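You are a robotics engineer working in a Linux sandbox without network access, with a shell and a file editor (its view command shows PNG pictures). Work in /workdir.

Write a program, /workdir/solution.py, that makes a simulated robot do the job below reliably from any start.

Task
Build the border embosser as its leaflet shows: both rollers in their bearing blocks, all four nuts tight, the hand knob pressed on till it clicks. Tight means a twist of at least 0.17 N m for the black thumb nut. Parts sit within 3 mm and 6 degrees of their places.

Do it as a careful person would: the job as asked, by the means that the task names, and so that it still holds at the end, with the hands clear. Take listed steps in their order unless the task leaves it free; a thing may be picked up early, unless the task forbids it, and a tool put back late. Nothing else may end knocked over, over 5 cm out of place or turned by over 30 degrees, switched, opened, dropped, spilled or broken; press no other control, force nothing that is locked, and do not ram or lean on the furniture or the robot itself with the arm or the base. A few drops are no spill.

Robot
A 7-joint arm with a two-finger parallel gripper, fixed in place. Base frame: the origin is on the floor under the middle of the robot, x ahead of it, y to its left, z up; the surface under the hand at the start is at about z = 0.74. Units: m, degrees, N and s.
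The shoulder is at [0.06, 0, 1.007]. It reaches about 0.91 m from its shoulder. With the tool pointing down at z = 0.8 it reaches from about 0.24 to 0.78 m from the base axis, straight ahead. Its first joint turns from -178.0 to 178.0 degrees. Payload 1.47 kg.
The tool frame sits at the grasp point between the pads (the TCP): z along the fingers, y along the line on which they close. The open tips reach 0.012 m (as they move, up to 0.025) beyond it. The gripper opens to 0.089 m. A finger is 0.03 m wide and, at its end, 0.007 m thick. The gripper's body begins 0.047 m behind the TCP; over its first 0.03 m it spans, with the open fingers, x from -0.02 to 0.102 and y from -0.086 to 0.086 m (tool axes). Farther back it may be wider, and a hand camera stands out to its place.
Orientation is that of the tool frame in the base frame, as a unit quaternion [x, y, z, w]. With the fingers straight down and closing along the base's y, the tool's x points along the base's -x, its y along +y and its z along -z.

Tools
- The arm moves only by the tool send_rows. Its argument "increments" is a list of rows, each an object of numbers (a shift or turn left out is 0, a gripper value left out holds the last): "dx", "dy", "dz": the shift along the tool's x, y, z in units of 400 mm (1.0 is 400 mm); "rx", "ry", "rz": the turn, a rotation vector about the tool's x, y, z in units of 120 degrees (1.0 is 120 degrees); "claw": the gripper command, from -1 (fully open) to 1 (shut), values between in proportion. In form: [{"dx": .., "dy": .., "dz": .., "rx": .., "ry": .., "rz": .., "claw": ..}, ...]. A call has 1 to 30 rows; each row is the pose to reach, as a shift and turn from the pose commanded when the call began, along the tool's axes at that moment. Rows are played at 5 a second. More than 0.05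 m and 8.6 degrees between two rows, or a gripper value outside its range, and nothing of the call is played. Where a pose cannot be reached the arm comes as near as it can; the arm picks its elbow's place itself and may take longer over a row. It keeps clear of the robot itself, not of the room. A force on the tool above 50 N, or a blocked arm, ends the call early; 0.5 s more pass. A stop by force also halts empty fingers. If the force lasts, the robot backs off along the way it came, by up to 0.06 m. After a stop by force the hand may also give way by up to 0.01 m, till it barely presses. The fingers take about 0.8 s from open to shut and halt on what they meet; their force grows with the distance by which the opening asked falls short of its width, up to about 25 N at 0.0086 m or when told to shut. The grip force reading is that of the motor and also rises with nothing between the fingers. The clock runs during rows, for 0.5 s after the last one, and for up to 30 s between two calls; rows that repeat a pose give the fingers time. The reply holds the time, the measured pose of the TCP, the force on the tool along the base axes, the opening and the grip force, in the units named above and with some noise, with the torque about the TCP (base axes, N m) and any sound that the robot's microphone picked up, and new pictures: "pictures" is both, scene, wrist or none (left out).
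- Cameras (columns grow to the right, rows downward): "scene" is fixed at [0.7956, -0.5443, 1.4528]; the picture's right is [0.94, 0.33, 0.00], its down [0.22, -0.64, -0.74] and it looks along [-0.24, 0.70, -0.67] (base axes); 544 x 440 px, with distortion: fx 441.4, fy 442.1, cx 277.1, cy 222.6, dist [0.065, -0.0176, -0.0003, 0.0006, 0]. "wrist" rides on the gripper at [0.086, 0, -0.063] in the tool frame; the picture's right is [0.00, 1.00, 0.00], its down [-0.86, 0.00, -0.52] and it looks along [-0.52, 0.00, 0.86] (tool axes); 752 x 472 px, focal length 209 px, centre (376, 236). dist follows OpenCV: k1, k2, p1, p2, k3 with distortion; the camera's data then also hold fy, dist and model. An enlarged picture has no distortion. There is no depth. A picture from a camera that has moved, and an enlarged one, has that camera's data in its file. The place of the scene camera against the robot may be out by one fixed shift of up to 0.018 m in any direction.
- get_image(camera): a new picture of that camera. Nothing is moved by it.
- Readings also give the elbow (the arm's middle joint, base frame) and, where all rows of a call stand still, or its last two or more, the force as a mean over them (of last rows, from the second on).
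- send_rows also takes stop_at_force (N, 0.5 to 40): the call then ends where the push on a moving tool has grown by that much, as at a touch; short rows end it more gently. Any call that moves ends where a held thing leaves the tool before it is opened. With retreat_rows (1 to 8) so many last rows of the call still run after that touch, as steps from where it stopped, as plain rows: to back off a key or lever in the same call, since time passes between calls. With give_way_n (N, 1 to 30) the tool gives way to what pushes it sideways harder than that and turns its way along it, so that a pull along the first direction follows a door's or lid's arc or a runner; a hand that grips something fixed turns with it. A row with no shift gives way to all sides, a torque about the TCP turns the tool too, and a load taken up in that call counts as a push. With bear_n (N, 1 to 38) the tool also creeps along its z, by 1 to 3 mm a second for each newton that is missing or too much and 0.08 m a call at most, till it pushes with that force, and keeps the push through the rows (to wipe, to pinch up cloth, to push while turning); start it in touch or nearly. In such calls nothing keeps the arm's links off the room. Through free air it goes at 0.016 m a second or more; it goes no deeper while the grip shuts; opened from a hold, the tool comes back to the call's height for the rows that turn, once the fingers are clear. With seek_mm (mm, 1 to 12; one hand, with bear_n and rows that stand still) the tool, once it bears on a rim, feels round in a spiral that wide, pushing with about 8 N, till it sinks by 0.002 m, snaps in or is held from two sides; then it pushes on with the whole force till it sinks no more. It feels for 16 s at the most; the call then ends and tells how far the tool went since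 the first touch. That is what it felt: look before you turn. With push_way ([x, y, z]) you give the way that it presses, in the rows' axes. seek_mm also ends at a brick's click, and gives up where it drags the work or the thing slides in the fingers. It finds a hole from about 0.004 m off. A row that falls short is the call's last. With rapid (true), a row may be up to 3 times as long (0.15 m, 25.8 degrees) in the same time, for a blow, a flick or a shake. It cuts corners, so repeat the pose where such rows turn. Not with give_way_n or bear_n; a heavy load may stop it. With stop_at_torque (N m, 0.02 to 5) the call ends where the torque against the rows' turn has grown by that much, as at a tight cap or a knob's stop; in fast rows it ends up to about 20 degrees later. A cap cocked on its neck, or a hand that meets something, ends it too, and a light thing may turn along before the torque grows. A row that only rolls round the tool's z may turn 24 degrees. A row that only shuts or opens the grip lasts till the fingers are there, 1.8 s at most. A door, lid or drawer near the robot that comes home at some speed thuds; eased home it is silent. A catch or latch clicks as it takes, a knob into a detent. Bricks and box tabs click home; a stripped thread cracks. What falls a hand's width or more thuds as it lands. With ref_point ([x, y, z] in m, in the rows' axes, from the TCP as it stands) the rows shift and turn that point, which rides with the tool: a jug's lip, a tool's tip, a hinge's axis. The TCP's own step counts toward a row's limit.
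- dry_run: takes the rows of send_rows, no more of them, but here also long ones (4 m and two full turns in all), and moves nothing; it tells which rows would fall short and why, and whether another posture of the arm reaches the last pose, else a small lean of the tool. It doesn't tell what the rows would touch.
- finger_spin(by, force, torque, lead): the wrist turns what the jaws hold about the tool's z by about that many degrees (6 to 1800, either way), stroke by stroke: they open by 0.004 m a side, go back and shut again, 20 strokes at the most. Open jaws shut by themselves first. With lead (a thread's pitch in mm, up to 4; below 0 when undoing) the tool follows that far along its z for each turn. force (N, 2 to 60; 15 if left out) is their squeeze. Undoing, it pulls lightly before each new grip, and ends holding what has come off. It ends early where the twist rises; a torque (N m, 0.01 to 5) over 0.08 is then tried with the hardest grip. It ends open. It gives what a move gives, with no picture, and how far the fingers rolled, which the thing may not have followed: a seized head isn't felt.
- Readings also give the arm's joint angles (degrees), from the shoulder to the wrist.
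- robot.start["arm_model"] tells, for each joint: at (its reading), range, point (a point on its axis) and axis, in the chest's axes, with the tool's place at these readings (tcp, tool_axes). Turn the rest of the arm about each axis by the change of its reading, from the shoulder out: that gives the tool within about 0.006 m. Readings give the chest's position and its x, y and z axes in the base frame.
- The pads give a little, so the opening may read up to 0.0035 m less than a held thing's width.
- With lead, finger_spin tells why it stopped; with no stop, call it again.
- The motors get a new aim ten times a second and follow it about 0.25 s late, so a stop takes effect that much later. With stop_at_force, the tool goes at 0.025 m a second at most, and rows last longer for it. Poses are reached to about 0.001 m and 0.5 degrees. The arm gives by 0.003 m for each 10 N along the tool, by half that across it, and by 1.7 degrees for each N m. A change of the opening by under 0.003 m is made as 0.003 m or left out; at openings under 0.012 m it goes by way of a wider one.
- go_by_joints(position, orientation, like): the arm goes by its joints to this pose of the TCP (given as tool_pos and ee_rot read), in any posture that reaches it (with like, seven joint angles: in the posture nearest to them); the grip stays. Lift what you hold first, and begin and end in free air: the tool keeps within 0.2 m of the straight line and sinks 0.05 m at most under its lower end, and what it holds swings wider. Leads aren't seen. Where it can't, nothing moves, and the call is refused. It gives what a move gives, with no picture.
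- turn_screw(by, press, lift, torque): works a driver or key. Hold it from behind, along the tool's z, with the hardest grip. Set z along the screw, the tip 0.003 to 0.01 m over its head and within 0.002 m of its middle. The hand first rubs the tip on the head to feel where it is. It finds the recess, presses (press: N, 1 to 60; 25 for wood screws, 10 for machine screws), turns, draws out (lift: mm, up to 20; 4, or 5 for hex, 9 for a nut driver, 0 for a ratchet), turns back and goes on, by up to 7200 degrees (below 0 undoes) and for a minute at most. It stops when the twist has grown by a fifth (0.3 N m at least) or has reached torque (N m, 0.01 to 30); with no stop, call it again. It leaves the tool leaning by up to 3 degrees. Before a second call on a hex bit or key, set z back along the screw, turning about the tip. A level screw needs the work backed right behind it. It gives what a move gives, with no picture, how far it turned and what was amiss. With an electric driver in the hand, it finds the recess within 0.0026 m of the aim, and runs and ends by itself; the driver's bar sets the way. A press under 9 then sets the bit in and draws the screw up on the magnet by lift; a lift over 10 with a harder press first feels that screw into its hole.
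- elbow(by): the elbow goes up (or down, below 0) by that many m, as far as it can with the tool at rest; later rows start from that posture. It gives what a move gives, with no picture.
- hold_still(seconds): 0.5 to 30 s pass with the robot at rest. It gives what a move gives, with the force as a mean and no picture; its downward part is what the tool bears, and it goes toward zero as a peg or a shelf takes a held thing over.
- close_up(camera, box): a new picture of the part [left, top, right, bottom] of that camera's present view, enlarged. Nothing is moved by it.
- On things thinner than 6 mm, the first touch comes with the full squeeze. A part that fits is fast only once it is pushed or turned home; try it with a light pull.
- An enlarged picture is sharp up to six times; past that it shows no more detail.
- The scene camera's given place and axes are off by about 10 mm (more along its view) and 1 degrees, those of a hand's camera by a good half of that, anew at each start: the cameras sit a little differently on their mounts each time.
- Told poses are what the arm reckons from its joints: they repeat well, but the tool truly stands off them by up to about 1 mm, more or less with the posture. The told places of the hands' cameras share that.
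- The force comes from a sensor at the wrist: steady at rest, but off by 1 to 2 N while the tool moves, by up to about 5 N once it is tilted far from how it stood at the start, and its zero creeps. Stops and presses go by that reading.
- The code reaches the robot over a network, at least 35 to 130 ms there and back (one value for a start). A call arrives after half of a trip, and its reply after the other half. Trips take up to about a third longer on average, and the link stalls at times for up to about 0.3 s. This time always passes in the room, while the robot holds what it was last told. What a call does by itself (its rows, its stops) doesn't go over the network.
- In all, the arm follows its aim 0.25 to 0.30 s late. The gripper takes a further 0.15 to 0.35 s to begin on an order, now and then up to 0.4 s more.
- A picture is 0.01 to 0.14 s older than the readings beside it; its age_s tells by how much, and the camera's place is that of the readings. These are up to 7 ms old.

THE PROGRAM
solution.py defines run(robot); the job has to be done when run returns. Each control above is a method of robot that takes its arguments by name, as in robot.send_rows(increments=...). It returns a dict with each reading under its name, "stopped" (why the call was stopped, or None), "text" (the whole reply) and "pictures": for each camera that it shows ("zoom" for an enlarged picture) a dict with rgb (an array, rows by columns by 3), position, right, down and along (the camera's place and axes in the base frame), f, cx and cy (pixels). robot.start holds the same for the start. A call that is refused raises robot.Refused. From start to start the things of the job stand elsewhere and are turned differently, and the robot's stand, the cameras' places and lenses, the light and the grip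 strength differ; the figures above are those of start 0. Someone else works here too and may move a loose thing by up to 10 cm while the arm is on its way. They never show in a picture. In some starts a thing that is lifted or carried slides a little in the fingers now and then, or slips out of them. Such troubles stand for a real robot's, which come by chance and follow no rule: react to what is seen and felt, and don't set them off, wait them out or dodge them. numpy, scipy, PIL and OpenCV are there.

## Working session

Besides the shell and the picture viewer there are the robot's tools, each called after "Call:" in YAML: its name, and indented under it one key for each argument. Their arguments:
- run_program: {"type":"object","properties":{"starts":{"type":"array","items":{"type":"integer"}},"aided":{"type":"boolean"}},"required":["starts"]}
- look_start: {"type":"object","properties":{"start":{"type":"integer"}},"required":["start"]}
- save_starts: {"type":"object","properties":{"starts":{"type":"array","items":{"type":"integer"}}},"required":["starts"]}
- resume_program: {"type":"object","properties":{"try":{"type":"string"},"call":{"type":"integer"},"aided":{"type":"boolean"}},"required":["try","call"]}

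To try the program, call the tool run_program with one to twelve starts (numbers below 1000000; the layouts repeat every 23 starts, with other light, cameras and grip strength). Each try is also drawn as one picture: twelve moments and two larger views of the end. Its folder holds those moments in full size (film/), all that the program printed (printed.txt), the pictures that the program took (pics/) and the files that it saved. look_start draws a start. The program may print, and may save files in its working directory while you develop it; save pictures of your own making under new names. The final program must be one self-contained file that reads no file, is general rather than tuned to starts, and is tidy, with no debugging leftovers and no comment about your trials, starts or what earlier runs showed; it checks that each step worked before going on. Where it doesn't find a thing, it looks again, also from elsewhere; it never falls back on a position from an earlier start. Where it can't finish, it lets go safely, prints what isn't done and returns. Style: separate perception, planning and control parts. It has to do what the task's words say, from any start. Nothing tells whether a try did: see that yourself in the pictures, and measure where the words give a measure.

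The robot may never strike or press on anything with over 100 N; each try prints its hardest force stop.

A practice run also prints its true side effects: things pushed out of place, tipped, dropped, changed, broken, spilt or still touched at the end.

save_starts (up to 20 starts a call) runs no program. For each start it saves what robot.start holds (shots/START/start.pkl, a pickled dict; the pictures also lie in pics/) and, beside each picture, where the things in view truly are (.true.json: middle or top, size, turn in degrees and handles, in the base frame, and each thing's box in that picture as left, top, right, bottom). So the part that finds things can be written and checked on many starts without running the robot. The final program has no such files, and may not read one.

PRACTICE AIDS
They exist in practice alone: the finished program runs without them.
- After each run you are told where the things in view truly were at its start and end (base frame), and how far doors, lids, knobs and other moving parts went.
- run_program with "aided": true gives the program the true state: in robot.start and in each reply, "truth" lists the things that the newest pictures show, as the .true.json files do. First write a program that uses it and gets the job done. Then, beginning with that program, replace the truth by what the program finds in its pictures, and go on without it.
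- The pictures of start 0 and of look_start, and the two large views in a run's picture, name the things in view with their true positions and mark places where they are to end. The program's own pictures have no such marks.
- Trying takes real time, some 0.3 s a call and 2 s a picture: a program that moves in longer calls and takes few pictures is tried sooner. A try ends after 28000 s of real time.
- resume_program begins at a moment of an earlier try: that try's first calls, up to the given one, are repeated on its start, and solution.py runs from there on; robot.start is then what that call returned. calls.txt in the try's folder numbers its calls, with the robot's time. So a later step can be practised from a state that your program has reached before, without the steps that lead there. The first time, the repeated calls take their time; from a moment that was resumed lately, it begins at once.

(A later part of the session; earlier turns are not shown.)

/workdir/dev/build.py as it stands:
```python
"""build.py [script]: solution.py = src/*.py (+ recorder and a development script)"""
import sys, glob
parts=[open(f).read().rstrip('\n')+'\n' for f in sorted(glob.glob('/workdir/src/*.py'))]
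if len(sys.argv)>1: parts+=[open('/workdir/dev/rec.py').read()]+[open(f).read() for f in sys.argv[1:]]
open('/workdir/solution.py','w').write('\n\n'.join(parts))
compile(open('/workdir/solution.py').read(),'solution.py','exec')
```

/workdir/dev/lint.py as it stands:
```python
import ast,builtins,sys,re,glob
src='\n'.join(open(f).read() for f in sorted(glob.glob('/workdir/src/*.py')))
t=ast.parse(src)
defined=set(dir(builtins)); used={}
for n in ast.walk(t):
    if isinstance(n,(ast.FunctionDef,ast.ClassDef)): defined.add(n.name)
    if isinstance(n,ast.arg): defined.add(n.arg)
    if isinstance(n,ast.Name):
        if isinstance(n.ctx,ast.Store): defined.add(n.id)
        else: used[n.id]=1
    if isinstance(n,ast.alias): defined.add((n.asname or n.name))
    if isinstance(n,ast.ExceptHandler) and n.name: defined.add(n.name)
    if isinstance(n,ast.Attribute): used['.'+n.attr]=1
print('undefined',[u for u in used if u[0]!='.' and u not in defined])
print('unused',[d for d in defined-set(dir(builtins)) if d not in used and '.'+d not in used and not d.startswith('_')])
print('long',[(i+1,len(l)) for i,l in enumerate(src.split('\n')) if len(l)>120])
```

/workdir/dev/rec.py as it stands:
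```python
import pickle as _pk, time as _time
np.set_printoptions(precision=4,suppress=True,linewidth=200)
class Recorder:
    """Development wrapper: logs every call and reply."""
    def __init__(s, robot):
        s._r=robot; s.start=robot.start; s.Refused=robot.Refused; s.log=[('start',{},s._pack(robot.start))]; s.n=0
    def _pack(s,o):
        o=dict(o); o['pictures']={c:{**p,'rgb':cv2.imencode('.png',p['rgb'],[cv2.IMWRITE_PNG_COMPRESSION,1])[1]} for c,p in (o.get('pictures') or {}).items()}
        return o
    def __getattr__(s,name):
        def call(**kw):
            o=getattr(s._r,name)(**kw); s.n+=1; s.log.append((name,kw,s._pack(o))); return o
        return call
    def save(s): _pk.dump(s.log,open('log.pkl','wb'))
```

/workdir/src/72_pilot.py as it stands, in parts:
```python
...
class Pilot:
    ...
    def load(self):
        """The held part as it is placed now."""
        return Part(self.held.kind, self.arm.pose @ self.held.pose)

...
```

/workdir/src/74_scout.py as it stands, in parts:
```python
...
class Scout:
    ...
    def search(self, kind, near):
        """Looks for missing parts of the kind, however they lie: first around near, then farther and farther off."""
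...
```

```bash
cd /workdir; cat > dev/odd.py <<'P'
"""odd.py RUN...: replies that fell short, low elbows, high forces"""
import sys,pickle,re,numpy as np
for run in sys.argv[1:]:
    L=pickle.load(open(f'/workdir/runs/{run}/log.pkl','rb')); out=[]; low=9; fmax=0
    for i,e in enumerate(L):
        r=e[2]; t=r.get('text','') if isinstance(r,dict) else ''
        if 'elbow' in r and i: low=min(low,r['elbow'][2])
        if 'ft_force' in r: fmax=max(fmax,np.linalg.norm(r['ft_force']))
        m=re.search(r'out of reach[^\n]*|[^\n]*(kept clear|own body|itself)[^\n]*',t)
        if m: out.append(f'   {i} {e[0]} {m[0][:150]} {r.get("joint angles")}')
    print(run,'calls',len(L),'lowest elbow %.3f'%low,'max F %.1f'%fmax); print('\n'.join(out)) if out else 0
P
python3 dev/odd.py 030_start20 030_start3{1,2,3,4,5,6,7}; python3 dev/lint.py; python3 dev/build.py dev/trace.py
```

```text
030_start20 calls 585 lowest elbow 1.045 max F 3.8
   21 elbow out of reach, approached as far as the arm can: row 1 [46.0, 18.6, -14.6, 100.3, -10.2, 47.2, 45.3]
   528 elbow out of reach, approached as far as the arm can: row 1 [-29.7, 31.6, 41.1, 123.1, -56.4, -20.2, 15.9]
   584 send_rows out of reach, approached as far as the arm can: row 4 (row 4: the arm is stretched; short by 0.012 m and 0.0 degrees) [20.3, 58.7, -3.0, 21.4, 2.5, 99.6, 64.8]
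030_start31 calls 524 lowest elbow 1.048 max F 3.6
   17 elbow out of reach, approached as far as the arm can: row 1 [24.9, 64.9, 42.2, 24.0, -19.2, 101.1, -103.6]
   18 send_rows out of reach, approached as far as the arm can: row 1 (row 1: the arm is stretched; short by 0.004 m and 3.0 degrees) [24.9, 64.9, 42.2, 24.0, -19.2, 101.1, -103.6]
   19 elbow out of reach, approached as far as the arm can: row 1 [24.9, 64.9, 42.2, 24.0, -19.2, 101.1, -103.6]
   36 elbow out of reach, approached as far as the arm can: row 1 [69.6, 60.8, 16.4, 54.9, -11.7, 62.3, -48.1]
   61 elbow out of reach, approached as far as the arm can: row 1 [49.9, 15.4, -26.1, 134.8, -116.3, 11.3, 140.2]
   523 send_rows out of reach, approached as far as the arm can: row 4 (row 4: the arm is stretched; short by 0.023 m and 0.0 degrees) [33.8, 59.7, -1.5, 21.0, 0.9, 99.5, 78.5]
030_start32 calls 573 lowest elbow 1.064 max F 3.4
   9 elbow out of reach, approached as far as the arm can: row 1 [60.6, -14.7, 16.6, 129.8, -13.1, 44.0, 40.7]
   14 elbow out of reach, approached as far as the arm can: row 1 [35.9, -13.9, -24.7, 128.4, 11.2, 43.9, -40.4]
   17 elbow out of reach, approached as far as the arm can: row 1 [2.8, 22.4, -17.2, 85.0, 30.9, 62.5, -68.8]
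   140 elbow out of reach, approached as far as the arm can: row 1 [80.8, 14.6, -39.5, 137.0, 7.0, 31.5, 82.6]
   215 elbow out of reach, approached as far as the arm can: row 1 [43.4, 34.1, -14.1, 77.9, 8.1, 69.1, 73.6]
030_start33 calls 534 lowest elbow 1.153 max F 4.6
   9 elbow out of reach, approached as far as the arm can: row 1 [54.2, -18.8, 40.6, 128.6, -9.3, 50.0, 55.5]
   16 elbow out of reach, approached as far as the arm can: row 1 [41.2, -9.6, -51.8, 119.8, 16.6, 52.9, -64.5]
   21 elbow out of reach, approached as far as the arm can: row 1 [77.2, 15.6, -37.7, 102.5, 10.4, 65.3, -40.8]
   24 elbow out of reach, approached as far as the arm can: row 1 [85.3, -5.6, -36.8, 128.1, -22.7, 44.4, 55.9]
   27 elbow out of reach, approached as far as the arm can: row 1 [82.7, 9.8, -46.6, 110.1, 7.8, 63.2, 95.9]
   80 elbow out of reach, approached as far as the arm can: row 1 [28.6, 43.4, -14.0, 85.1, 12.2, 52.9, 56.1]
030_start34 calls 549 lowest elbow 1.040 max F 3.8
   9 elbow out of reach, approached as far as the arm can: row 1 [33.2, -4.9, 54.4, 117.4, -17.3, 48.2, 52.7]
   22 elbow out of reach, approached as far as the arm can: row 1 [83.9, 16.4, -40.2, 107.6, -1.8, 44.8, 39.9]
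   25 elbow out of reach, approached as far as the arm can: row 1 [50.8, 27.1, -14.4, 82.9, 6.8, 70.8, 98.3]
   375 send_rows out of reach, approached as far as the arm can: row 5 (row 5: joint 7 at its end (1 is at the shoulder); short by 0.0 m and 5.0 degrees) [99.5, 81.9, -100.9, 88.2, 81.8, 101.4, 175.3]
   379 send_rows out of reach, approached as far as the arm can: row 5 (row 5: joint 7 at its end (1 is at the shoulder); short by 0.0 m and 5.0 degrees) [99.9, 82.2, -101.0, 88.6, 82.3, 100.9, 175.3]
   383 send_rows out of reach, approached as far as the arm can: row 5 (row 5: joint 7 at its end (1 is at the shoulder); short by 0.002 m and 5.0 degrees) [99.7, 86.2, -104.8, 89.6, 86.3, 104.5, 175.4]
   390 elbow out of reach, approached as far as the arm can: row 1 [65.3, 26.2, -20.9, 91.2, 9.7, 64.5, 3.9]
   416 send_rows out of reach, approached as far as the arm can: row 4 (row 4: joint 7 at its end (1 is at the shoulder); short by 0.0 m and 6.0 degrees) [77.0, 78.1, -94.5, 68.7, 80.3, 98.2, 175.3]
   420 send_rows out of reach, approached as far as the arm can: row 4 (row 4: joint 7 at its end (1 is at the shoulder); short by 0.0 m and 6.0 degrees) [76.8, 79.9, -97.0, 68.7, 83.0, 100.0, 175.2]
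030_start35 calls 520 lowest elbow 1.029 max F 3.9
   9 elbow out of reach, approached as far as the arm can: row 1 [58.6, -30.8, 16.4, 142.8, -5.4, 45.4, 32.9]
   14 elbow out of reach, approached as far as the arm can: row 1 [24.4, -16.2, -23.2, 129.6, 14.2, 47.7, -51.6]
   23 elbow out of reach, approached as far as the arm can: row 1 [72.9, 10.9, -42.9, 113.7, -6.2, 43.6, 42.9]
   26 elbow out of reach, approached as far as the arm can: row 1 [55.2, 25.0, -37.9, 90.9, 15.7, 69.6, 92.0]
   95 elbow out of reach, approached as far as the arm can: row 1 [59.8, 10.4, -35.3, 140.3, 11.3, 31.7, 61.2]
   171 elbow out of reach, approached as far as the arm can: row 1 [31.4, 25.5, -4.6, 90.4, 1.5, 64.0, 71.2]
   415 send_rows out of reach, approached as far as the arm can: row 5 (row 5: joint 7 at its end (1 is at the shoulder); short by 0.0 m and 7.0 degrees) [80.8, 88.0, -107.4, 83.8, 89.9, 107.3, 175.2]
   419 send_rows out of reach, approached as far as the arm can: row 5 (row 5: joint 7 at its end (1 is at the shoulder); short by 0.0 m and 7.0 degrees) [82.3, 83.6, -102.5, 84.0, 84.7, 102.8, 175.4]
   423 send_rows out of reach, approached as far as the arm can: row 5 (row 5: joint 7 at its end (1 is at the shoulder); short by 0.0 m and 7.0 degrees) [80.8, 88.9, -108.0, 84.2, 91.0, 108.1, 175.6]
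   430 elbow out of reach, approached as far as the arm can: row 1 [56.6, 30.9, -29.5, 86.1, 15.5, 66.8, -4.1]
   462 send_rows out of reach, approached as far as the arm can: row 5 (row 5: joint 7 at its end (1 is at the shoulder); short by 0.0 m and 5.0 degrees) [73.1, 81.7, -101.1, 88.9, 82.0, 101.1, 175.4]
   467 elbow out of reach, approached as far as the arm can: row 1 [40.9, 26.6, -24.3, 91.1, 11.5, 64.9, 148.9]
   477 send_rows out of reach, approached as far as the arm can: row 5 (row 5: joint 7 at its end (1 is at the shoulder); short by 0.0 m and 5.0 degrees) [73.3, 81.2, -100.3, 89.4, 81.4, 100.3, 175.1]
030_start36 calls 522 lowest elbow 1.118 max F 3.6
   9 elbow out of reach, approached as far as the arm can: row 1 [53.6, -27.0, 27.5, 138.2, -3.2, 45.6, 37.2]
   14 elbow out of reach, approached as far as the arm can: row 1 [13.3, -21.3, -8.0, 135.5, 17.8, 47.8, -50.0]
   172 elbow out of reach, approached as far as the arm can: row 1 [24.1, 52.8, -22.9, 70.6, 20.8, 60.6, 44.2]
030_start37 calls 519 lowest elbow 1.126 max F 6.7
   9 elbow out of reach, approached as far as the arm can: row 1 [57.3, -25.1, 24.6, 137.0, -5.7, 45.6, 39.6]
   14 elbow out of reach, approached as far as the arm can: row 1 [27.4, -23.4, -19.4, 136.5, 10.0, 46.0, -43.0]
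   17 elbow out of reach, approached as far as the arm can: row 1 [16.3, 17.7, -36.3, 93.6, 36.6, 64.3, -76.9]
   24 elbow out of reach, approached as far as the arm can: row 1 [77.7, 7.5, -40.7, 116.6, -10.6, 43.4, 46.1]
   27 elbow out of reach, approached as far as the arm can: row 1 [61.9, 22.4, -38.0, 94.3, 14.8, 68.5, 92.3]
   104 elbow out of reach, approached as far as the arm can: row 1 [87.4, 10.2, -42.3, 141.9, 12.7, 31.2, -100.3]
   118 elbow out of reach, approached as far as the arm can: row 1 [74.0, 13.8, -46.1, 113.2, 11.2, 57.0, -23.3]
   140 elbow out of reach, approached as far as the arm can: row 1 [59.3, 22.3, -24.6, 97.4, 9.9, 62.3, -13.5]
   168 elbow out of reach, approached as far as the arm can: row 1 [21.0, 51.7, -17.6, 71.2, 15.8, 59.6, 46.7]
undefined []
unused ['run']
long []
```

Call:
run_program:
  starts: [35,38,39,40,41,42,43,44,45,46,47]

```text
start 35: the program ran to its end; ended at 1580 s after 574 calls; force stops 0; side effects: none; picture: runs/031_start35/film.png
truly, at the start (base frame, m): black bearing block middle [0.387, 0.56, 0.758], turned 22.0 degrees; black bearing block middle [0.262, 0.489, 0.758], turned 143.0 degrees; white bearing block middle [0.421, 0.491, 0.761], turned -45.0 degrees; white bearing block middle [0.371, 0.412, 0.761], turned 35.0 degrees; blue bearing block middle [0.443, 0.636, 0.748], turned 38.0 degrees; blue bearing block middle [0.448, 0.331, 0.754], turned 109.0 degrees; black rubber roller middle [0.803, 0.124, 0.761], turned -135.0 degrees; gold pattern roller middle [0.759, 0.068, 0.761], turned -135.0 degrees; silver feed plate middle [0.459, 0.145, 0.753], turned 44.0 degrees; cream bridge middle [0.269, 0.339, 0.762], turned -45.0 degrees; red spacer middle [0.762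, -0.1, 0.753], turned 147.0 degrees; red spacer middle [0.725, -0.05, 0.753], turned -166.0 degrees; red spacer middle [0.751, -0.014, 0.753], turned -27.0 degrees; red spacer middle [0.826, -0.125, 0.747], turned 31.0 degrees; black thumb nut middle [0.657, 0.097, 0.753], turned -90.0 degrees; black thumb nut middle [0.562, -0.059, 0.752], turned 126.0 degrees
truly, at the end (base frame, m): black bearing block middle [0.628, 0.232, 0.772], turned -45.0 degrees; black bearing block middle [0.542, 0.317, 0.772], turned 135.0 degrees; white bearing block middle [0.542, 0.317, 0.799], turned -45.0 degrees; white bearing block middle [0.627, 0.232, 0.799], turned -45.0 degrees; blue bearing block middle [0.627, 0.232, 0.823], turned -45.0 degrees; blue bearing block middle [0.543, 0.316, 0.823], turned 135.0 degrees; black rubber roller middle [0.585, 0.275, 0.783], turned -135.0 degrees; gold pattern roller middle [0.59, 0.269, 0.814], turned 45.0 degrees; silver feed plate middle [0.554, 0.244, 0.801], turned 135.0 degrees; cream bridge middle [0.585, 0.274, 0.853], turned 135.0 degrees; red spacer middle [0.562, 0.337, 0.838], turned -173.0 degrees; red spacer middle [0.522, 0.297, 0.838], turned -129.0 degrees; red spacer middle [0.647, 0.251, 0.838], turned 10.0 degrees; red spacer middle [0.607, 0.212, 0.838], turned 51.0 degrees; black thumb nut middle [0.562, 0.336, 0.859], turned -81.0 degrees; black thumb nut middle [0.608, 0.212, 0.859], turned 45.0 degrees
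The embosser is built: four nuts are tight and the knob has clicked.

start 38: the program ran to its end; ended at 1596 s after 569 calls; force stops 0; side effects: none; picture: runs/031_start38/film.png
truly, at the start (base frame, m): black bearing block middle [0.289, 0.566, 0.758], turned 153.0 degrees; black bearing block middle [0.131, 0.544, 0.756], turned 18.0 degrees; white bearing block middle [0.315, 0.527, 0.761], turned -45.0 degrees; white bearing block middle [0.237, 0.449, 0.761], turned -45.0 degrees; blue bearing block middle [0.346, 0.491, 0.754], turned 140.0 degrees; blue bearing block middle [0.394, 0.214, 0.754], turned -152.0 degrees; black rubber roller middle [0.697, 0.159, 0.761], turned -135.0 degrees; gold pattern roller middle [0.653, 0.104, 0.761], turned -135.0 degrees; silver feed plate middle [0.265, 0.262, 0.758], turned -123.0 degrees; cream bridge middle [0.163, 0.375, 0.762], turned -45.0 degrees; red spacer middle [0.457, 0.03, 0.753], turned -161.0 degrees; red spacer middle [0.648, 0.054, 0.753], turned 166.0 degrees; red spacer middle [0.561, 0.069, 0.753], turned -69.0 degrees; red spacer middle [0.692, -0.103, 0.747], turned 174.0 degrees; black thumb nut middle [0.655, -0.066, 0.753], turned 96.0 degrees; black thumb nut middle [0.55, -0.003, 0.753], turned -14.0 degrees
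truly, at the end (base frame, m): black bearing block middle [0.437, 0.352, 0.772], turned 135.0 degrees; black bearing block middle [0.522, 0.267, 0.772], turned -45.0 degrees; white bearing block middle [0.437, 0.352, 0.799], turned -45.0 degrees; white bearing block middle [0.522, 0.267, 0.799], turned -45.0 degrees; blue bearing block middle [0.437, 0.352, 0.823], turned 135.0 degrees; blue bearing block middle [0.521, 0.267, 0.823], turned 135.0 degrees; black rubber roller middle [0.479, 0.31, 0.783], turned 45.0 degrees; gold pattern roller middle [0.487, 0.302, 0.814], turned 45.0 degrees; silver feed plate middle [0.448, 0.279, 0.801], turned -45.0 degrees; cream bridge middle [0.479, 0.309, 0.853], turned 135.0 degrees; red spacer middle [0.417, 0.332, 0.838], turned -119.0 degrees; red spacer middle [0.501, 0.247, 0.838], turned -173.0 degrees; red spacer middle [0.541, 0.287, 0.838], turned -46.0 degrees; red spacer middle [0.457, 0.372, 0.838], turned -135.0 degrees; black thumb nut middle [0.502, 0.247, 0.859], turned 122.0 degrees; black thumb nut middle [0.541, 0.287, 0.859], turned -16.0 degrees
Setback: the black bearing block slipped out of the fingers.
The embosser is built: four nuts are tight and the knob has clicked.

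start 39: the program ran to its end; ended at 1654 s after 588 calls; force stops 0; side effects: none; picture: runs/031_start39/film.png
truly, at the start (base frame, m): black bearing block middle [0.262, 0.52, 0.758], turned -150.0 degrees; black bearing block middle [0.149, 0.511, 0.755], turned 46.0 degrees; white bearing block middle [0.35, 0.491, 0.761], turned -45.0 degrees; white bearing block middle [0.272, 0.414, 0.761], turned -45.0 degrees; blue bearing block middle [0.535, 0.37, 0.754], turned -140.0 degrees; blue bearing block middle [0.416, 0.182, 0.754], turned 154.0 degrees; black rubber roller middle [0.732, 0.124, 0.761], turned -135.0 degrees; gold pattern roller middle [0.688, 0.068, 0.761], turned -136.0 degrees; silver feed plate middle [0.3, 0.231, 0.758], turned -120.0 degrees; cream bridge middle [0.168, 0.305, 0.757], turned -36.0 degrees; red spacer middle [0.599, 0.088, 0.753], turned -111.0 degrees; red spacer middle [0.6, -0.017, 0.753], turned 151.0 degrees; red spacer middle [0.622, 0.016, 0.753], turned 67.0 degrees; red spacer middle [0.54, 0.028, 0.753], turned 56.0 degrees; black thumb nut middle [0.72, -0.156, 0.747], turned -169.0 degrees; black thumb nut middle [0.701, -0.014, 0.753], turned 29.0 degrees
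truly, at the end (base frame, m): black bearing block middle [0.473, 0.316, 0.772], turned 135.0 degrees; black bearing block middle [0.558, 0.231, 0.772], turned -46.0 degrees; white bearing block middle [0.473, 0.316, 0.799], turned -45.0 degrees; white bearing block middle [0.557, 0.231, 0.799], turned -45.0 degrees; blue bearing block middle [0.557, 0.231, 0.823], turned 135.0 degrees; blue bearing block middle [0.473, 0.316, 0.823], turned 135.0 degrees; black rubber roller middle [0.515, 0.274, 0.783], turned 45.0 degrees; gold pattern roller middle [0.521, 0.267, 0.814], turned 45.0 degrees; silver feed plate middle [0.484, 0.244, 0.801], turned -45.0 degrees; cream bridge middle [0.516, 0.274, 0.853], turned 135.0 degrees; red spacer middle [0.577, 0.251, 0.838], turned -91.0 degrees; red spacer middle [0.493, 0.336, 0.838], turned -157.0 degrees; red spacer middle [0.537, 0.211, 0.838], turned 91.0 degrees; red spacer middle [0.453, 0.297, 0.838], turned 82.0 degrees; black thumb nut middle [0.493, 0.336, 0.859], turned -134.0 degrees; black thumb nut middle [0.453, 0.297, 0.859], turned 18.0 degrees
The embosser is built: four nuts are tight and the knob has clicked.

start 40: the program ran to its end; ended at 1575 s after 574 calls; force stops 0; side effects: none; picture: runs/031_start40/film.png
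truly, at the start (base frame, m): black bearing block middle [0.187, 0.526, 0.756], turned 2.0 degrees; black bearing block middle [0.365, 0.58, 0.758], turned 98.0 degrees; white bearing block middle [0.385, 0.527, 0.761], turned -45.0 degrees; white bearing block middle [0.328, 0.461, 0.761], turned -114.0 degrees; blue bearing block middle [0.452, 0.482, 0.754], turned -122.0 degrees; blue bearing block middle [0.392, 0.354, 0.754], turned -124.0 degrees; black rubber roller middle [0.767, 0.159, 0.761], turned -135.0 degrees; gold pattern roller middle [0.724, 0.104, 0.761], turned -135.0 degrees; silver feed plate middle [0.349, 0.267, 0.76], turned -47.0 degrees; cream bridge middle [0.233, 0.375, 0.762], turned -45.0 degrees; red spacer middle [0.585, 0.089, 0.753], turned 80.0 degrees; red spacer middle [0.722, 0.039, 0.753], turned -172.0 degrees; red spacer middle [0.627, -0.064, 0.753], turned 12.0 degrees; red spacer middle [0.75, -0.1, 0.747], turned -144.0 degrees; black thumb nut middle [0.544, 0.057, 0.753], turned -45.0 degrees; black thumb nut middle [0.571, -0.054, 0.75], turned 74.0 degrees
truly, at the end (base frame, m): black bearing block middle [0.592, 0.266, 0.772], turned -45.0 degrees; black bearing block middle [0.508, 0.352, 0.772], turned 135.0 degrees; white bearing block middle [0.508, 0.352, 0.799], turned -45.0 degrees; white bearing block middle [0.592, 0.267, 0.799], turned -45.0 degrees; blue bearing block middle [0.592, 0.267, 0.823], turned -45.0 degrees; blue bearing block middle [0.508, 0.352, 0.823], turned -45.0 degrees; black rubber roller middle [0.55, 0.31, 0.783], turned -135.0 degrees; gold pattern roller middle [0.557, 0.303, 0.814], turned 44.0 degrees; silver feed plate middle [0.519, 0.279, 0.801], turned -45.0 degrees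; cream bridge middle [0.55, 0.309, 0.853], turned 134.0 degrees; red spacer middle [0.528, 0.372, 0.838], turned 120.0 degrees; red spacer middle [0.488, 0.332, 0.838], turned -133.0 degrees; red spacer middle [0.612, 0.286, 0.838], turned 52.0 degrees; red spacer middle [0.572, 0.247, 0.838], turned -110.0 degrees; black thumb nut middle [0.488, 0.332, 0.859], turned -59.0 degrees; black thumb nut middle [0.572, 0.247, 0.859], turned 45.0 degrees
The embosser is built: four nuts are tight and the knob has clicked.

start 41: the program ran to its end; ended at 1684 s after 611 calls; force stops 0; side effects: none; picture: runs/031_start41/film.png
truly, at the start (base frame, m): black bearing block middle [0.241, 0.655, 0.758], turned -70.0 degrees; black bearing block middle [0.173, 0.705, 0.752], turned 67.0 degrees; white bearing block middle [0.35, 0.633, 0.761], turned -45.0 degrees; white bearing block middle [0.272, 0.555, 0.761], turned -45.0 degrees; blue bearing block middle [0.635, 0.441, 0.748], turned 47.0 degrees; blue bearing block middle [0.363, 0.408, 0.754], turned 48.0 degrees; black rubber roller middle [0.732, 0.265, 0.761], turned -135.0 degrees; gold pattern roller middle [0.688, 0.21, 0.761], turned -136.0 degrees; silver feed plate middle [0.307, 0.363, 0.76], turned 105.0 degrees; cream bridge middle [0.198, 0.481, 0.762], turned -45.0 degrees; red spacer middle [0.602, 0.269, 0.753], turned 100.0 degrees; red spacer middle [0.646, 0.176, 0.753], turned 87.0 degrees; red spacer middle [0.619, 0.151, 0.753], turned 100.0 degrees; red spacer middle [0.689, 0.059, 0.753], turned 130.0 degrees; black thumb nut middle [0.509, 0.163, 0.753], turned -45.0 degrees; black thumb nut middle [0.656, 0.126, 0.753], turned 21.0 degrees
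truly, at the end (base frame, m): black bearing block middle [0.472, 0.457, 0.772], turned -46.0 degrees; black bearing block middle [0.557, 0.371, 0.772], turned -46.0 degrees; white bearing block middle [0.556, 0.371, 0.799], turned -45.0 degrees; white bearing block middle [0.472, 0.457, 0.799], turned -46.0 degrees; blue bearing block middle [0.556, 0.371, 0.823], turned -45.0 degrees; blue bearing block middle [0.473, 0.457, 0.823], turned -46.0 degrees; black rubber roller middle [0.514, 0.414, 0.783], turned 45.0 degrees; gold pattern roller middle [0.521, 0.408, 0.814], turned -136.0 degrees; silver feed plate middle [0.483, 0.384, 0.801], turned 135.0 degrees; cream bridge middle [0.514, 0.414, 0.853], turned 134.0 degrees; red spacer middle [0.493, 0.476, 0.838], turned 123.0 degrees; red spacer middle [0.536, 0.351, 0.838], turned 94.0 degrees; red spacer middle [0.576, 0.39, 0.838], turned 133.0 degrees; red spacer middle [0.453, 0.437, 0.838], turned 165.0 degrees; black thumb nut middle [0.577, 0.391, 0.859], turned -69.0 degrees; black thumb nut middle [0.537, 0.352, 0.859], turned 42.0 degrees
Setback: the blue bearing block is not on its seat.
The embosser is built: four nuts are tight and the knob has clicked.

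start 42: the program ran to its end; ended at 1703 s after 586 calls; force stops 0; side effects: none; picture: runs/031_start42/film.png
truly, at the start (base frame, m): black bearing block middle [0.171, 0.634, 0.757], turned -18.0 degrees; black bearing block middle [0.003, 0.541, 0.752], turned 44.0 degrees; white bearing block middle [0.279, 0.562, 0.761], turned -45.0 degrees; white bearing block middle [0.141, 0.452, 0.761], turned -160.0 degrees; blue bearing block middle [0.333, 0.525, 0.754], turned 61.0 degrees; blue bearing block middle [0.31, 0.385, 0.754], turned 164.0 degrees; black rubber roller middle [0.661, 0.194, 0.761], turned -135.0 degrees; gold pattern roller middle [0.618, 0.139, 0.761], turned -136.0 degrees; silver feed plate middle [0.283, 0.293, 0.76], turned -45.0 degrees; cream bridge middle [0.099, 0.389, 0.759], turned -40.0 degrees; red spacer middle [0.465, 0.099, 0.753], turned 4.0 degrees; red spacer middle [0.537, 0.078, 0.753], turned 142.0 degrees; red spacer middle [0.561, 0.138, 0.753], turned 22.0 degrees; red spacer middle [0.64, -0.101, 0.747], turned -91.0 degrees; black thumb nut middle [0.725, 0.113, 0.753], turned -45.0 degrees; black thumb nut middle [0.497, -0.036, 0.753], turned 16.0 degrees
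truly, at the end (base frame, m): black bearing block middle [0.484, 0.298, 0.772], turned -47.0 degrees; black bearing block middle [0.402, 0.385, 0.772], turned -47.0 degrees; white bearing block middle [0.402, 0.385, 0.799], turned -47.0 degrees; white bearing block middle [0.484, 0.297, 0.799], turned 133.0 degrees; blue bearing block middle [0.402, 0.385, 0.823], turned -47.0 degrees; blue bearing block middle [0.484, 0.298, 0.823], turned 133.0 degrees; black rubber roller middle [0.443, 0.342, 0.783], turned 43.0 degrees; gold pattern roller middle [0.45, 0.334, 0.814], turned 43.0 degrees; silver feed plate middle [0.412, 0.312, 0.801], turned -47.0 degrees; cream bridge middle [0.443, 0.34, 0.853], turned 133.0 degrees; red spacer middle [0.423, 0.404, 0.838], turned 27.0 degrees; red spacer middle [0.382, 0.365, 0.838], turned 176.0 degrees; red spacer middle [0.463, 0.277, 0.838], turned 25.0 degrees; red spacer middle [0.504, 0.316, 0.838], turned -57.0 degrees; black thumb nut middle [0.504, 0.316, 0.859], turned -47.0 degrees; black thumb nut middle [0.382, 0.366, 0.859], turned 10.0 degrees
Setback: the thumb nut is not where it was.
The embosser is built: four nuts are tight and the knob has clicked.

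start 43: the program ran to its end; ended at 1544 s after 569 calls; force stops 0; side effects: none; picture: runs/031_start43/film.png
truly, at the start (base frame, m): black bearing block middle [0.368, 0.588, 0.758], turned -5.0 degrees; black bearing block middle [0.229, 0.554, 0.752], turned -162.0 degrees; white bearing block middle [0.429, 0.532, 0.761], turned -90.0 degrees; white bearing block middle [0.378, 0.449, 0.761], turned -45.0 degrees; blue bearing block middle [0.491, 0.465, 0.754], turned -176.0 degrees; blue bearing block middle [0.458, 0.304, 0.754], turned -147.0 degrees; black rubber roller middle [0.838, 0.159, 0.761], turned -135.0 degrees; gold pattern roller middle [0.794, 0.104, 0.761], turned -136.0 degrees; silver feed plate middle [0.449, 0.237, 0.761], turned -45.0 degrees; cream bridge middle [0.299, 0.34, 0.76], turned 158.0 degrees; red spacer middle [0.817, 0.021, 0.753], turned -82.0 degrees; red spacer middle [0.684, -0.036, 0.753], turned -78.0 degrees; red spacer middle [0.691, 0.073, 0.753], turned 46.0 degrees; red spacer middle [0.857, -0.087, 0.747], turned 1.0 degrees; black thumb nut middle [0.595, 0.031, 0.753], turned -30.0 degrees; black thumb nut middle [0.751, 0.071, 0.753], turned -57.0 degrees
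truly, at the end (base frame, m): black bearing block middle [0.578, 0.352, 0.772], turned -45.0 degrees; black bearing block middle [0.663, 0.267, 0.772], turned 135.0 degrees; white bearing block middle [0.663, 0.267, 0.799], turned -45.0 degrees; white bearing block middle [0.578, 0.352, 0.799], turned -45.0 degrees; blue bearing block middle [0.578, 0.351, 0.823], turned 135.0 degrees; blue bearing block middle [0.663, 0.266, 0.823], turned 135.0 degrees; black rubber roller middle [0.62, 0.31, 0.783], turned -135.0 degrees; gold pattern roller middle [0.627, 0.302, 0.814], turned -135.0 degrees; silver feed plate middle [0.59, 0.279, 0.801], turned -45.0 degrees; cream bridge middle [0.62, 0.309, 0.853], turned 135.0 degrees; red spacer middle [0.598, 0.372, 0.838], turned -60.0 degrees; red spacer middle [0.682, 0.286, 0.838], turned -51.0 degrees; red spacer middle [0.558, 0.332, 0.838], turned 67.0 degrees; red spacer middle [0.642, 0.247, 0.838], turned 40.0 degrees; black thumb nut middle [0.683, 0.287, 0.859], turned -25.0 degrees; black thumb nut middle [0.598, 0.372, 0.859], turned -39.0 degrees
Setback: the fingers met something beside the thumb nut.
The embosser is built: four nuts are tight and the knob has clicked.

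start 44: the program ran to its end; ended at 1671 s after 619 calls; force stops 0; side effects: none; picture: runs/031_start44/film.png
truly, at the start (base frame, m): black bearing block middle [0.243, 0.54, 0.758], turned 9.0 degrees; black bearing block middle [0.174, 0.626, 0.752], turned -160.0 degrees; white bearing block middle [0.35, 0.562, 0.761], turned -45.0 degrees; white bearing block middle [0.272, 0.484, 0.761], turned -45.0 degrees; blue bearing block middle [0.494, 0.654, 0.748], turned -162.0 degrees; blue bearing block middle [0.337, 0.403, 0.754], turned -171.0 degrees; black rubber roller middle [0.732, 0.194, 0.761], turned -135.0 degrees; gold pattern roller middle [0.688, 0.139, 0.761], turned -136.0 degrees; silver feed plate middle [0.362, 0.276, 0.761], turned -50.0 degrees; cream bridge middle [0.198, 0.41, 0.762], turned -45.0 degrees; red spacer middle [0.541, 0.122, 0.753], turned 126.0 degrees; red spacer middle [0.635, 0.059, 0.753], turned 28.0 degrees; red spacer middle [0.607, 0.151, 0.753], turned -141.0 degrees; red spacer middle [0.666, -0.052, 0.753], turned 95.0 degrees; black thumb nut middle [0.509, 0.092, 0.753], turned -45.0 degrees; black thumb nut middle [0.564, -0.033, 0.753], turned -113.0 degrees
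truly, at the end (base frame, m): black bearing block middle [0.472, 0.387, 0.772], turned -45.0 degrees; black bearing block middle [0.558, 0.302, 0.772], turned 136.0 degrees; white bearing block middle [0.472, 0.387, 0.799], turned -45.0 degrees; white bearing block middle [0.557, 0.302, 0.799], turned -45.0 degrees; blue bearing block middle [0.557, 0.302, 0.823], turned 135.0 degrees; blue bearing block middle [0.472, 0.387, 0.823], turned 135.0 degrees; black rubber roller middle [0.515, 0.345, 0.783], turned 45.0 degrees; gold pattern roller middle [0.521, 0.338, 0.814], turned 45.0 degrees; silver feed plate middle [0.484, 0.315, 0.801], turned -45.0 degrees; cream bridge middle [0.515, 0.344, 0.853], turned 135.0 degrees; red spacer middle [0.453, 0.367, 0.838], turned 157.0 degrees; red spacer middle [0.492, 0.406, 0.838], turned 63.0 degrees; red spacer middle [0.537, 0.282, 0.838], turned -92.0 degrees; red spacer middle [0.577, 0.321, 0.838], turned 133.0 degrees; black thumb nut middle [0.492, 0.407, 0.859], turned -29.0 degrees; black thumb nut middle [0.453, 0.367, 0.859], turned -114.0 degrees
Setback: the black bearing block slipped out of the fingers.
Setback: the thumb nut slipped out of the fingers.
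The embosser is built: four nuts are tight and the knob has clicked.

start 45: the program ran to its end; ended at 1634 s after 598 calls; force stops 0; side effects: none; picture: runs/031_start45/film.png
truly, at the start (base frame, m): black bearing block middle [0.317, 0.499, 0.757], turned -97.0 degrees; black bearing block middle [0.158, 0.416, 0.752], turned 116.0 degrees; white bearing block middle [0.436, 0.408, 0.761], turned 54.0 degrees; white bearing block middle [0.343, 0.343, 0.761], turned -45.0 degrees; blue bearing block middle [0.486, 0.488, 0.748], turned -160.0 degrees; blue bearing block middle [0.4, 0.195, 0.754], turned 117.0 degrees; black rubber roller middle [0.803, 0.053, 0.761], turned -135.0 degrees; gold pattern roller middle [0.759, -0.002, 0.761], turned -136.0 degrees; silver feed plate middle [0.439, 0.106, 0.761], turned 24.0 degrees; cream bridge middle [0.269, 0.269, 0.762], turned -45.0 degrees; red spacer middle [0.883, -0.049, 0.753], turned -121.0 degrees; red spacer middle [0.614, -0.074, 0.753], turned 24.0 degrees; red spacer middle [0.598, -0.118, 0.753], turned 86.0 degrees; red spacer middle [0.799, -0.201, 0.747], turned 153.0 degrees; black thumb nut middle [0.562, -0.077, 0.753], turned 127.0 degrees; black thumb nut middle [0.726, -0.107, 0.753], turned 154.0 degrees
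truly, at the end (base frame, m): black bearing block middle [0.628, 0.161, 0.772], turned -45.0 degrees; black bearing block middle [0.543, 0.246, 0.772], turned 136.0 degrees; white bearing block middle [0.543, 0.246, 0.799], turned 135.0 degrees; white bearing block middle [0.628, 0.161, 0.799], turned -45.0 degrees; blue bearing block middle [0.627, 0.161, 0.823], turned 135.0 degrees; blue bearing block middle [0.543, 0.246, 0.823], turned 135.0 degrees; black rubber roller middle [0.586, 0.204, 0.783], turned -135.0 degrees; gold pattern roller middle [0.591, 0.198, 0.814], turned 45.0 degrees; silver feed plate middle [0.555, 0.173, 0.801], turned 135.0 degrees; cream bridge middle [0.585, 0.203, 0.853], turned 134.0 degrees; red spacer middle [0.608, 0.142, 0.838], turned -82.0 degrees; red spacer middle [0.523, 0.226, 0.838], turned 64.0 degrees; red spacer middle [0.647, 0.18, 0.838], turned 109.0 degrees; red spacer middle [0.563, 0.266, 0.838], turned -159.0 degrees; black thumb nut middle [0.648, 0.181, 0.859], turned 116.0 degrees; black thumb nut middle [0.563, 0.266, 0.859], turned -168.0 degrees
Setback: the white bearing block slipped out of the fingers.
The embosser is built: four nuts are tight and the knob has clicked.

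start 46: the program ran to its end; ended at 1517 s after 572 calls; force stops 0; side effects: none; picture: runs/031_start46/film.png
truly, at the start (base frame, m): black bearing block middle [0.287, 0.517, 0.752], turned -88.0 degrees; black bearing block middle [0.396, 0.502, 0.758], turned -65.0 degrees; white bearing block middle [0.456, 0.456, 0.761], turned -45.0 degrees; white bearing block middle [0.363, 0.397, 0.761], turned 92.0 degrees; blue bearing block middle [0.59, 0.547, 0.748], turned 41.0 degrees; blue bearing block middle [0.468, 0.255, 0.754], turned 149.0 degrees; black rubber roller middle [0.838, 0.088, 0.761], turned -135.0 degrees; gold pattern roller middle [0.794, 0.033, 0.761], turned -136.0 degrees; silver feed plate middle [0.466, 0.133, 0.761], turned 33.0 degrees; cream bridge middle [0.304, 0.304, 0.762], turned -45.0 degrees; red spacer middle [0.665, 0.035, 0.753], turned -45.0 degrees; red spacer middle [0.725, 0.03, 0.753], turned -160.0 degrees; red spacer middle [0.685, -0.129, 0.753], turned -168.0 degrees; red spacer middle [0.772, -0.119, 0.753], turned 102.0 degrees; black thumb nut middle [0.615, -0.014, 0.753], turned -45.0 degrees; black thumb nut middle [0.73, -0.05, 0.753], turned -16.0 degrees
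truly, at the end (base frame, m): black bearing block middle [0.663, 0.196, 0.772], turned -45.0 degrees; black bearing block middle [0.578, 0.281, 0.772], turned -45.0 degrees; white bearing block middle [0.578, 0.281, 0.799], turned -45.0 degrees; white bearing block middle [0.663, 0.196, 0.799], turned 135.0 degrees; blue bearing block middle [0.663, 0.196, 0.823], turned -45.0 degrees; blue bearing block middle [0.578, 0.281, 0.823], turned 135.0 degrees; black rubber roller middle [0.621, 0.239, 0.783], turned -135.0 degrees; gold pattern roller middle [0.626, 0.233, 0.814], turned 45.0 degrees; silver feed plate middle [0.591, 0.208, 0.801], turned 135.0 degrees; cream bridge middle [0.62, 0.239, 0.853], turned 135.0 degrees; red spacer middle [0.597, 0.301, 0.838], turned -22.0 degrees; red spacer middle [0.682, 0.216, 0.838], turned -149.0 degrees; red spacer middle [0.558, 0.261, 0.838], turned -126.0 degrees; red spacer middle [0.643, 0.176, 0.838], turned 128.0 degrees; black thumb nut middle [0.558, 0.261, 0.859], turned -44.0 degrees; black thumb nut middle [0.683, 0.216, 0.859], turned -42.0 degrees
The embosser is built: four nuts are tight and the knob has clicked.

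start 47: the program ran to its end; ended at 1552 s after 582 calls; force stops 0; side effects: none; picture: runs/031_start47/film.png
truly, at the start (base frame, m): black bearing block middle [0.29, 0.448, 0.758], turned 9.0 degrees; black bearing block middle [0.122, 0.417, 0.752], turned 115.0 degrees; white bearing block middle [0.385, 0.456, 0.761], turned -45.0 degrees; white bearing block middle [0.308, 0.378, 0.761], turned -45.0 degrees; blue bearing block middle [0.504, 0.589, 0.748], turned 143.0 degrees; blue bearing block middle [0.361, 0.325, 0.754], turned -45.0 degrees; black rubber roller middle [0.767, 0.088, 0.761], turned -135.0 degrees; gold pattern roller middle [0.724, 0.033, 0.761], turned -136.0 degrees; silver feed plate middle [0.409, 0.129, 0.759], turned 124.0 degrees; cream bridge middle [0.233, 0.304, 0.762], turned -45.0 degrees; red spacer middle [0.664, 0.117, 0.753], turned -116.0 degrees; red spacer middle [0.704, -0.02, 0.753], turned 78.0 degrees; red spacer middle [0.546, -0.076, 0.753], turned 65.0 degrees; red spacer middle [0.72, -0.231, 0.747], turned 132.0 degrees; black thumb nut middle [0.519, -0.028, 0.753], turned 80.0 degrees; black thumb nut middle [0.619, -0.05, 0.753], turned -167.0 degrees
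truly, at the end (base frame, m): black bearing block middle [0.507, 0.281, 0.772], turned -46.0 degrees; black bearing block middle [0.592, 0.196, 0.772], turned 135.0 degrees; white bearing block middle [0.507, 0.281, 0.799], turned -45.0 degrees; white bearing block middle [0.592, 0.196, 0.799], turned -46.0 degrees; blue bearing block middle [0.592, 0.196, 0.823], turned 134.0 degrees; blue bearing block middle [0.507, 0.281, 0.823], turned -45.0 degrees; black rubber roller middle [0.55, 0.239, 0.783], turned 45.0 degrees; gold pattern roller middle [0.556, 0.232, 0.814], turned 45.0 degrees; silver feed plate middle [0.519, 0.209, 0.801], turned 135.0 degrees; cream bridge middle [0.55, 0.239, 0.853], turned 134.0 degrees; red spacer middle [0.527, 0.301, 0.838], turned -85.0 degrees; red spacer middle [0.611, 0.215, 0.838], turned 97.0 degrees; red spacer middle [0.487, 0.262, 0.838], turned 84.0 degrees; red spacer middle [0.572, 0.176, 0.838], turned 173.0 degrees; black thumb nut middle [0.612, 0.216, 0.859], turned 67.0 degrees; black thumb nut middle [0.527, 0.301, 0.859], turned -143.0 degrees
Setback: the black bearing block is not where it was.
The embosser is built: four nuts are tight and the knob has clicked.
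```

```bash
cd /workdir; R="031_start35 031_start38 031_start39 031_start40 031_start41 031_start42 031_start43 031_start44 031_start45 031_start46 031_start47"; bash dev/brief.sh $R | grep -v "stock: turned"; python3 dev/odd.py $R | grep -v " elbow out"
```

```text
== 031_start35
s  28 63 survey [-3.6 -1.9 -0.2] [-0.7 0.5 0. ] [0.5854 0.2741 0.7604] [('space', 0.76), ('gold ', 0.76), ('thumb', 0.62)] 19
s6  172 317 seat ('0.79', '[ 0.1 -0.3 2. ] [-0. -1.2 0.1]')
s8  193 347 take [-356. 154. -15.] cost 57 lean 10/10 roll 22/68 [-2. 0. 21.]
s17  473 1220 look_again ('0.68', '[ 2.2 1.4 20.9] [ 71.4 -149.2 -0. ]')
s17  475 1231 look_again ('0.88', '[-2.7 -3.2 0.5] [-20.2 19.1 0. ]')
s18  565 1569 stop: None | heard snap F [6.3 0.5 1.4] w 0.0445
s18  573 1577 seat ('0.83', '[ 0.1 -0.1 1.9] [-0. -0.3 -0.2]')
== 031_start38
s  28 62 survey [-4.9 1. 0.7] [-0.7 0.1 -0.2] [0.4802 0.3106 0.7606] [('space', 0.71), ('space', 0.71), ('space', 0.71)] 19
s1  61 145 stop: stopped in row 11: the held thing left the tool; the commanded pose is now the measured one | heard None F [-0.1 -0.5 0.4] w 0.0
s1  62 147 !! insert Setback the black bearing block slipped out of the fingers
s18  568 1593 seat ('0.84', '[1.7 0.3 1.2] [-0. 0.2 -0.3]')
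== 031_start39
s  29 65 survey [-2.8 -3.8 1.8] [ 0.1 -0.2 -0.1] [0.5148 0.2735 0.7603] [('space', 0.74), ('space', 0.73), ('gold ', 0.73)] 19
s13  317 538 in hand [0.1 0.3 4.3] [-0.1 0.2 -0.1] [0.2 0.3 4.3] 0.80
== 031_start40
s  29 64 survey [-3.1 -0.2 0.8] [ 0.2 -0.3 -0.3] [0.5502 0.3099 0.76 ] [('space', 0.72), ('thumb', 0.72), ('space', 0.65)] 19
s3  99 201 in hand [ 0.9 -0.1 -0.1] [ 0. -4.8 0.1] [-0.8 -0.1 2.2] 0.79
s12  276 455 look_again ('0.96', '[-1.9 2.7 2.7] [12.4 8.9 0. ]')
s17  485 1263 in hand [-0.7 -0.4 0. ] [ 0.3 -3.8 -0.1] [-2.3 -0.5 0.1] 0.92
s18  573 1572 seat ('0.84', '[ 1.5 -0.2 1.5] [-0. -0.1 -0.5]')
== 031_start41
s  29 62 survey [-0. 1.6 15.8] [ 0.2 -0.1 -0.5] [0.5143 0.4157 0.7603] [('space', 0.7), ('space', 0.7), ('feed ', 0.7)] 19
s8  195 338 take [ 67. 103. -12.] cost 131 lean 30/30 roll 77/30 [ 29. -21. 8.]
s8  201 366 lay_down [-157. -75. -7.]
s8  206 377 take [-165. -73. -7.] cost 115 lean 50/40 roll 120/81 [-17. 0. 11.]
s8  226 411 SEEK from [60.8 0.3 92.1]
s8  227 430 SEEK to [61.7 -1.8 56. ] 3039, 0.0999, 1.145] joints allow a turn about the tool's z of: [130.0, -260.0] the tool went since the first touch: [-0.0009, -0.002, -0.0016] chest position: [0.0002, -0.0, 1
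s8  232 435 seat ('0.86', '[0.2 0.8 3.4] [ 4.8 -2.6 -0.8]')
s8  232 435 !! carry_out Setback the blue bearing block is not on its seat
s8  236 441 seat ('0.90', '[0.5 0.6 4.4] [ 3.9 -2.3 -0.2]')
s17  516 1330 look_again ('0.89', '[ 1.4 -0.6 1.1] [-6. -9.3 0. ]')
s18  610 1681 seat ('0.82', '[ 1.1 -0.3 1.9] [-0. -0.1 -0.4]')
== 031_start42
s  29 63 survey [ 1.8 -1.6 -4.5] [-0.4 -0.2 -0.3] [0.4447 0.3453 0.7602] [('gold ', 0.74), ('space', 0.74), ('thumb', 0.73)] 19
s8  214 377 SEEK from [60.1 0.2 92.2]
s8  215 390 stop: stopped in row 5: it sank and bears again, or is held from two sides; the commanded pose is now the measured o | heard None F [-0.93 0.18 6.3 ] w 0.0158
s8  215 390 SEEK to [60. -2.5 55.3] rst touch: [-0.0016, -0.0026, -0.0001] chest position: [-0.0, 0.0001, 1.007] chest axes: [[1.0, 0.0001, 0.0], [-0.0001, 1.0, 0.0], [0.0, 0.0, 1.0]] stopped in row 5: it sank and
s15  377 803 look_again None
s15  377 803 !! take Setback the thumb nut is not where it was
s15  381 808 stock [('thumb', 0.78, [361.0, -33.0, -7.0], 0), ('thumb', 0.76, [398.0, -187.0, -6.0], 49), ('thumb', 0.2, [390.0, -150.0, 5.0], 90)]
s16  434 1068 look_again ('0.80', '[ 1.4 -0.6 -0.9] [ 2.4 -9.1 -0. ]')
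s17  487 1319 look_again ('0.90', '[-0.9 0.3 0.7] [ 4.3 -0.1 -0. ]')
s17  494 1332 in hand [-0.6 0.2 1.2] [ 0.6 -3.1 -0.7] [-1.8 -0.1 1.4] 0.89
s17  501 1342 SEEK from [ 60.8 -28. 103.4]
s17  502 1359 SEEK to [ 61.3 -30.8 97.1] 1671, 0.021, 1.2839] joints allow a turn about the tool's z of: [120.0, -230.0] the tool went since the first touch: [-0.0023, -0.0029, -0.0012] chest position: [-0.0002, 0.
s17  539 1587 base [ 2. -0.6 -0.1] [ 0.1 -0.3 -0.1] 0.78 z 760.5
== 031_start43
s  28 60 survey [-2.7 -0.8 8.9] [-0.6 0.2 0.2] [0.6207 0.3099 0.7602] [('thumb', 0.71), ('space', 0.7), ('space', 0.69)] 19
s17  469 1192 !! take Setback the fingers met something beside the thumb nut
s17  469 1192 take [ 398. -166. -8.] cost 75 lean 11/50 roll 29/-22 [-15. 0. 24.]
s17  479 1206 in hand [-0.8 -0.2 3.8] [-0.8 4.1 -0.9] [0.8 0.2 4. ] 0.83
s18  568 1541 seat ('0.82', '[1.6 0.1 1.5] [-0. -0. -0.3]')
== 031_start44
s  43 112 !! strays []
s  43 112 stock [('blue ', 0.8, [-167.0, -85.0, -6.0], 0), ('blue ', 0.74, [-233.0, 203.0, -11.0], 0)]
s  43 112 survey [-4.7 -6.6 4.5] [-0.3 -0.1 -0.3] [0.5142 0.3448 0.7604] [('space', 0.67), ('space', 0.66), ('space', 0.65)] 19
s1  71 158 stop: stopped in row 8: the held thing left the tool; the commanded pose is now the measured one | heard None F [-0.6 -0.5 0.4] w 0.0
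s1  72 160 !! travel Setback the black bearing block slipped out of the fingers
s1  76 165 seat None
s1  80 172 stock [('black', 0.73, [-370.0, -35.0, -3.0], 0)]
s8  223 389 take [-232. 203. -13.] cost 84 lean 30/30 roll 38/76 [ 1. 0. 24.]
s13  335 556 in hand [1.2 0.3 5.1] [-0.1 -0.1 -0.1] [1.2 0.3 5.1] 0.77
s15  406 819 stop: stopped in row 6: the held thing left the tool; the commanded pose is now the measured one | heard None F [-0.9 0.1 -0.3] w 0.0
s15  407 820 !! travel Setback the thumb nut slipped out of the fingers
s15  411 824 seat None
s15  415 829 stock [('thumb', 0.82, [370.0, -220.0, -4.0], 0), ('thumb', 0.72, [176.0, -182.0, -4.0], 0), ('thumb', 0.71, [227.0, -67.0, -5.0], 0), ('thumb', 0.14, [186.0, 142.0, -10.0], 49), ('thumb', 0.0, [-88.0,
== 031_start45
s  28 61 survey [-1.7 -3.4 -4.5] [ 0.2 -0.4 0.2] [0.5865 0.2052 0.7619] [('rubbe', 0.7), ('thumb', 0.7), ('gold ', 0.7)] 19
s1  57 137 in hand [-0.2 0.1 2.2] [0.3 0.2 0. ] [-0.1 -0. 2.2] 0.89
s4  115 227 stop: stopped in row 10: the held thing left the tool; the commanded pose is now the measured one | heard thud F [-0.2 -0.1 -0.1] w 0.0
s4  116 229 !! travel Setback the white bearing block slipped out of the fingers
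s4  120 232 seat None
s4  132 249 !! strays []
s4  132 249 stock [('white', 0.84, [-250.0, 39.0, 1.0], 0), ('white', 0.79, [-104.0, -15.0, 1.0], 0)]
s11  296 493 seat ('0.83', '[0.3 0.5 2.1] [-0.3 0.3 0. ]')
== 031_start46
s  28 59 survey [-5.7 -4.2 -4. ] [ 0.4 -0.1 0.5] [0.621 0.2386 0.7604] [('space', 0.72), ('space', 0.71), ('white', 0.69)] 19
s8  189 320 take [-239. 197. -13.] cost 67 lean 20/20 roll 5/63 [ 4. 0. 23.]
s8  198 335 in hand [-0.1 0.3 2.2] [-0.4 0.6 -0.1] [-0. 0.4 2.3] 0.88
== 031_start47
s  40 104 !! strays []
s  40 104 stock [('blue ', 0.93, [-280.0, 214.0, -13.0], 0), ('blue ', 0.91, [-194.0, -73.0, -6.0], 0)]
s  40 104 survey [ 5.6 -0.3 4.8] [0.1 0.2 0.5] [0.5503 0.2388 0.7599] [('space', 0.76), ('space', 0.74), ('gold ', 0.73)] 19
s0  42 111 look_again None
s0  42 111 !! take Setback the black bearing block is not where it was
s0  46 116 stock [('black', 0.92, [-428.0, -177.0, -7.0], 0), ('black', 0.82, [-345.0, -95.0, -2.0], 0), ('black', 0.22, [-425.0, -201.0, -17.0], 99), ('black', 0.21, [-170.0, -73.0, -13.0], 90)]
s4  136 252 in hand [0.5 0.1 2.5] [-0. -0.3 0.1] [0.4 0.1 2.5] 0.88
s13  317 507 in hand [0.3 0. 3.5] [ 0.1 0. -0.2] [0.3 0. 3.5] 0.77
031_start35 calls 575 lowest elbow 1.084 max F 6.5
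031_start38 calls 570 lowest elbow 1.153 max F 3.3
031_start39 calls 589 lowest elbow 1.119 max F 4.0
031_start40 calls 575 lowest elbow 1.105 max F 3.1
031_start41 calls 612 lowest elbow 1.065 max F 10.1
031_start42 calls 587 lowest elbow 1.139 max F 13.2
031_start43 calls 570 lowest elbow 1.044 max F 3.5
   569 send_rows out of reach, approached as far as the arm can: row 4 (row 4: the arm is stretched; short by 0.011 m and 0.0 degrees) [20.6, 58.5, -3.0, 21.4, 2.3, 99.7, 64.5]
031_start44 calls 620 lowest elbow 1.062 max F 3.4
031_start45 calls 599 lowest elbow 1.059 max F 3.9
031_start46 calls 573 lowest elbow 1.072 max F 4.1
031_start47 calls 583 lowest elbow 1.091 max F 3.3
```

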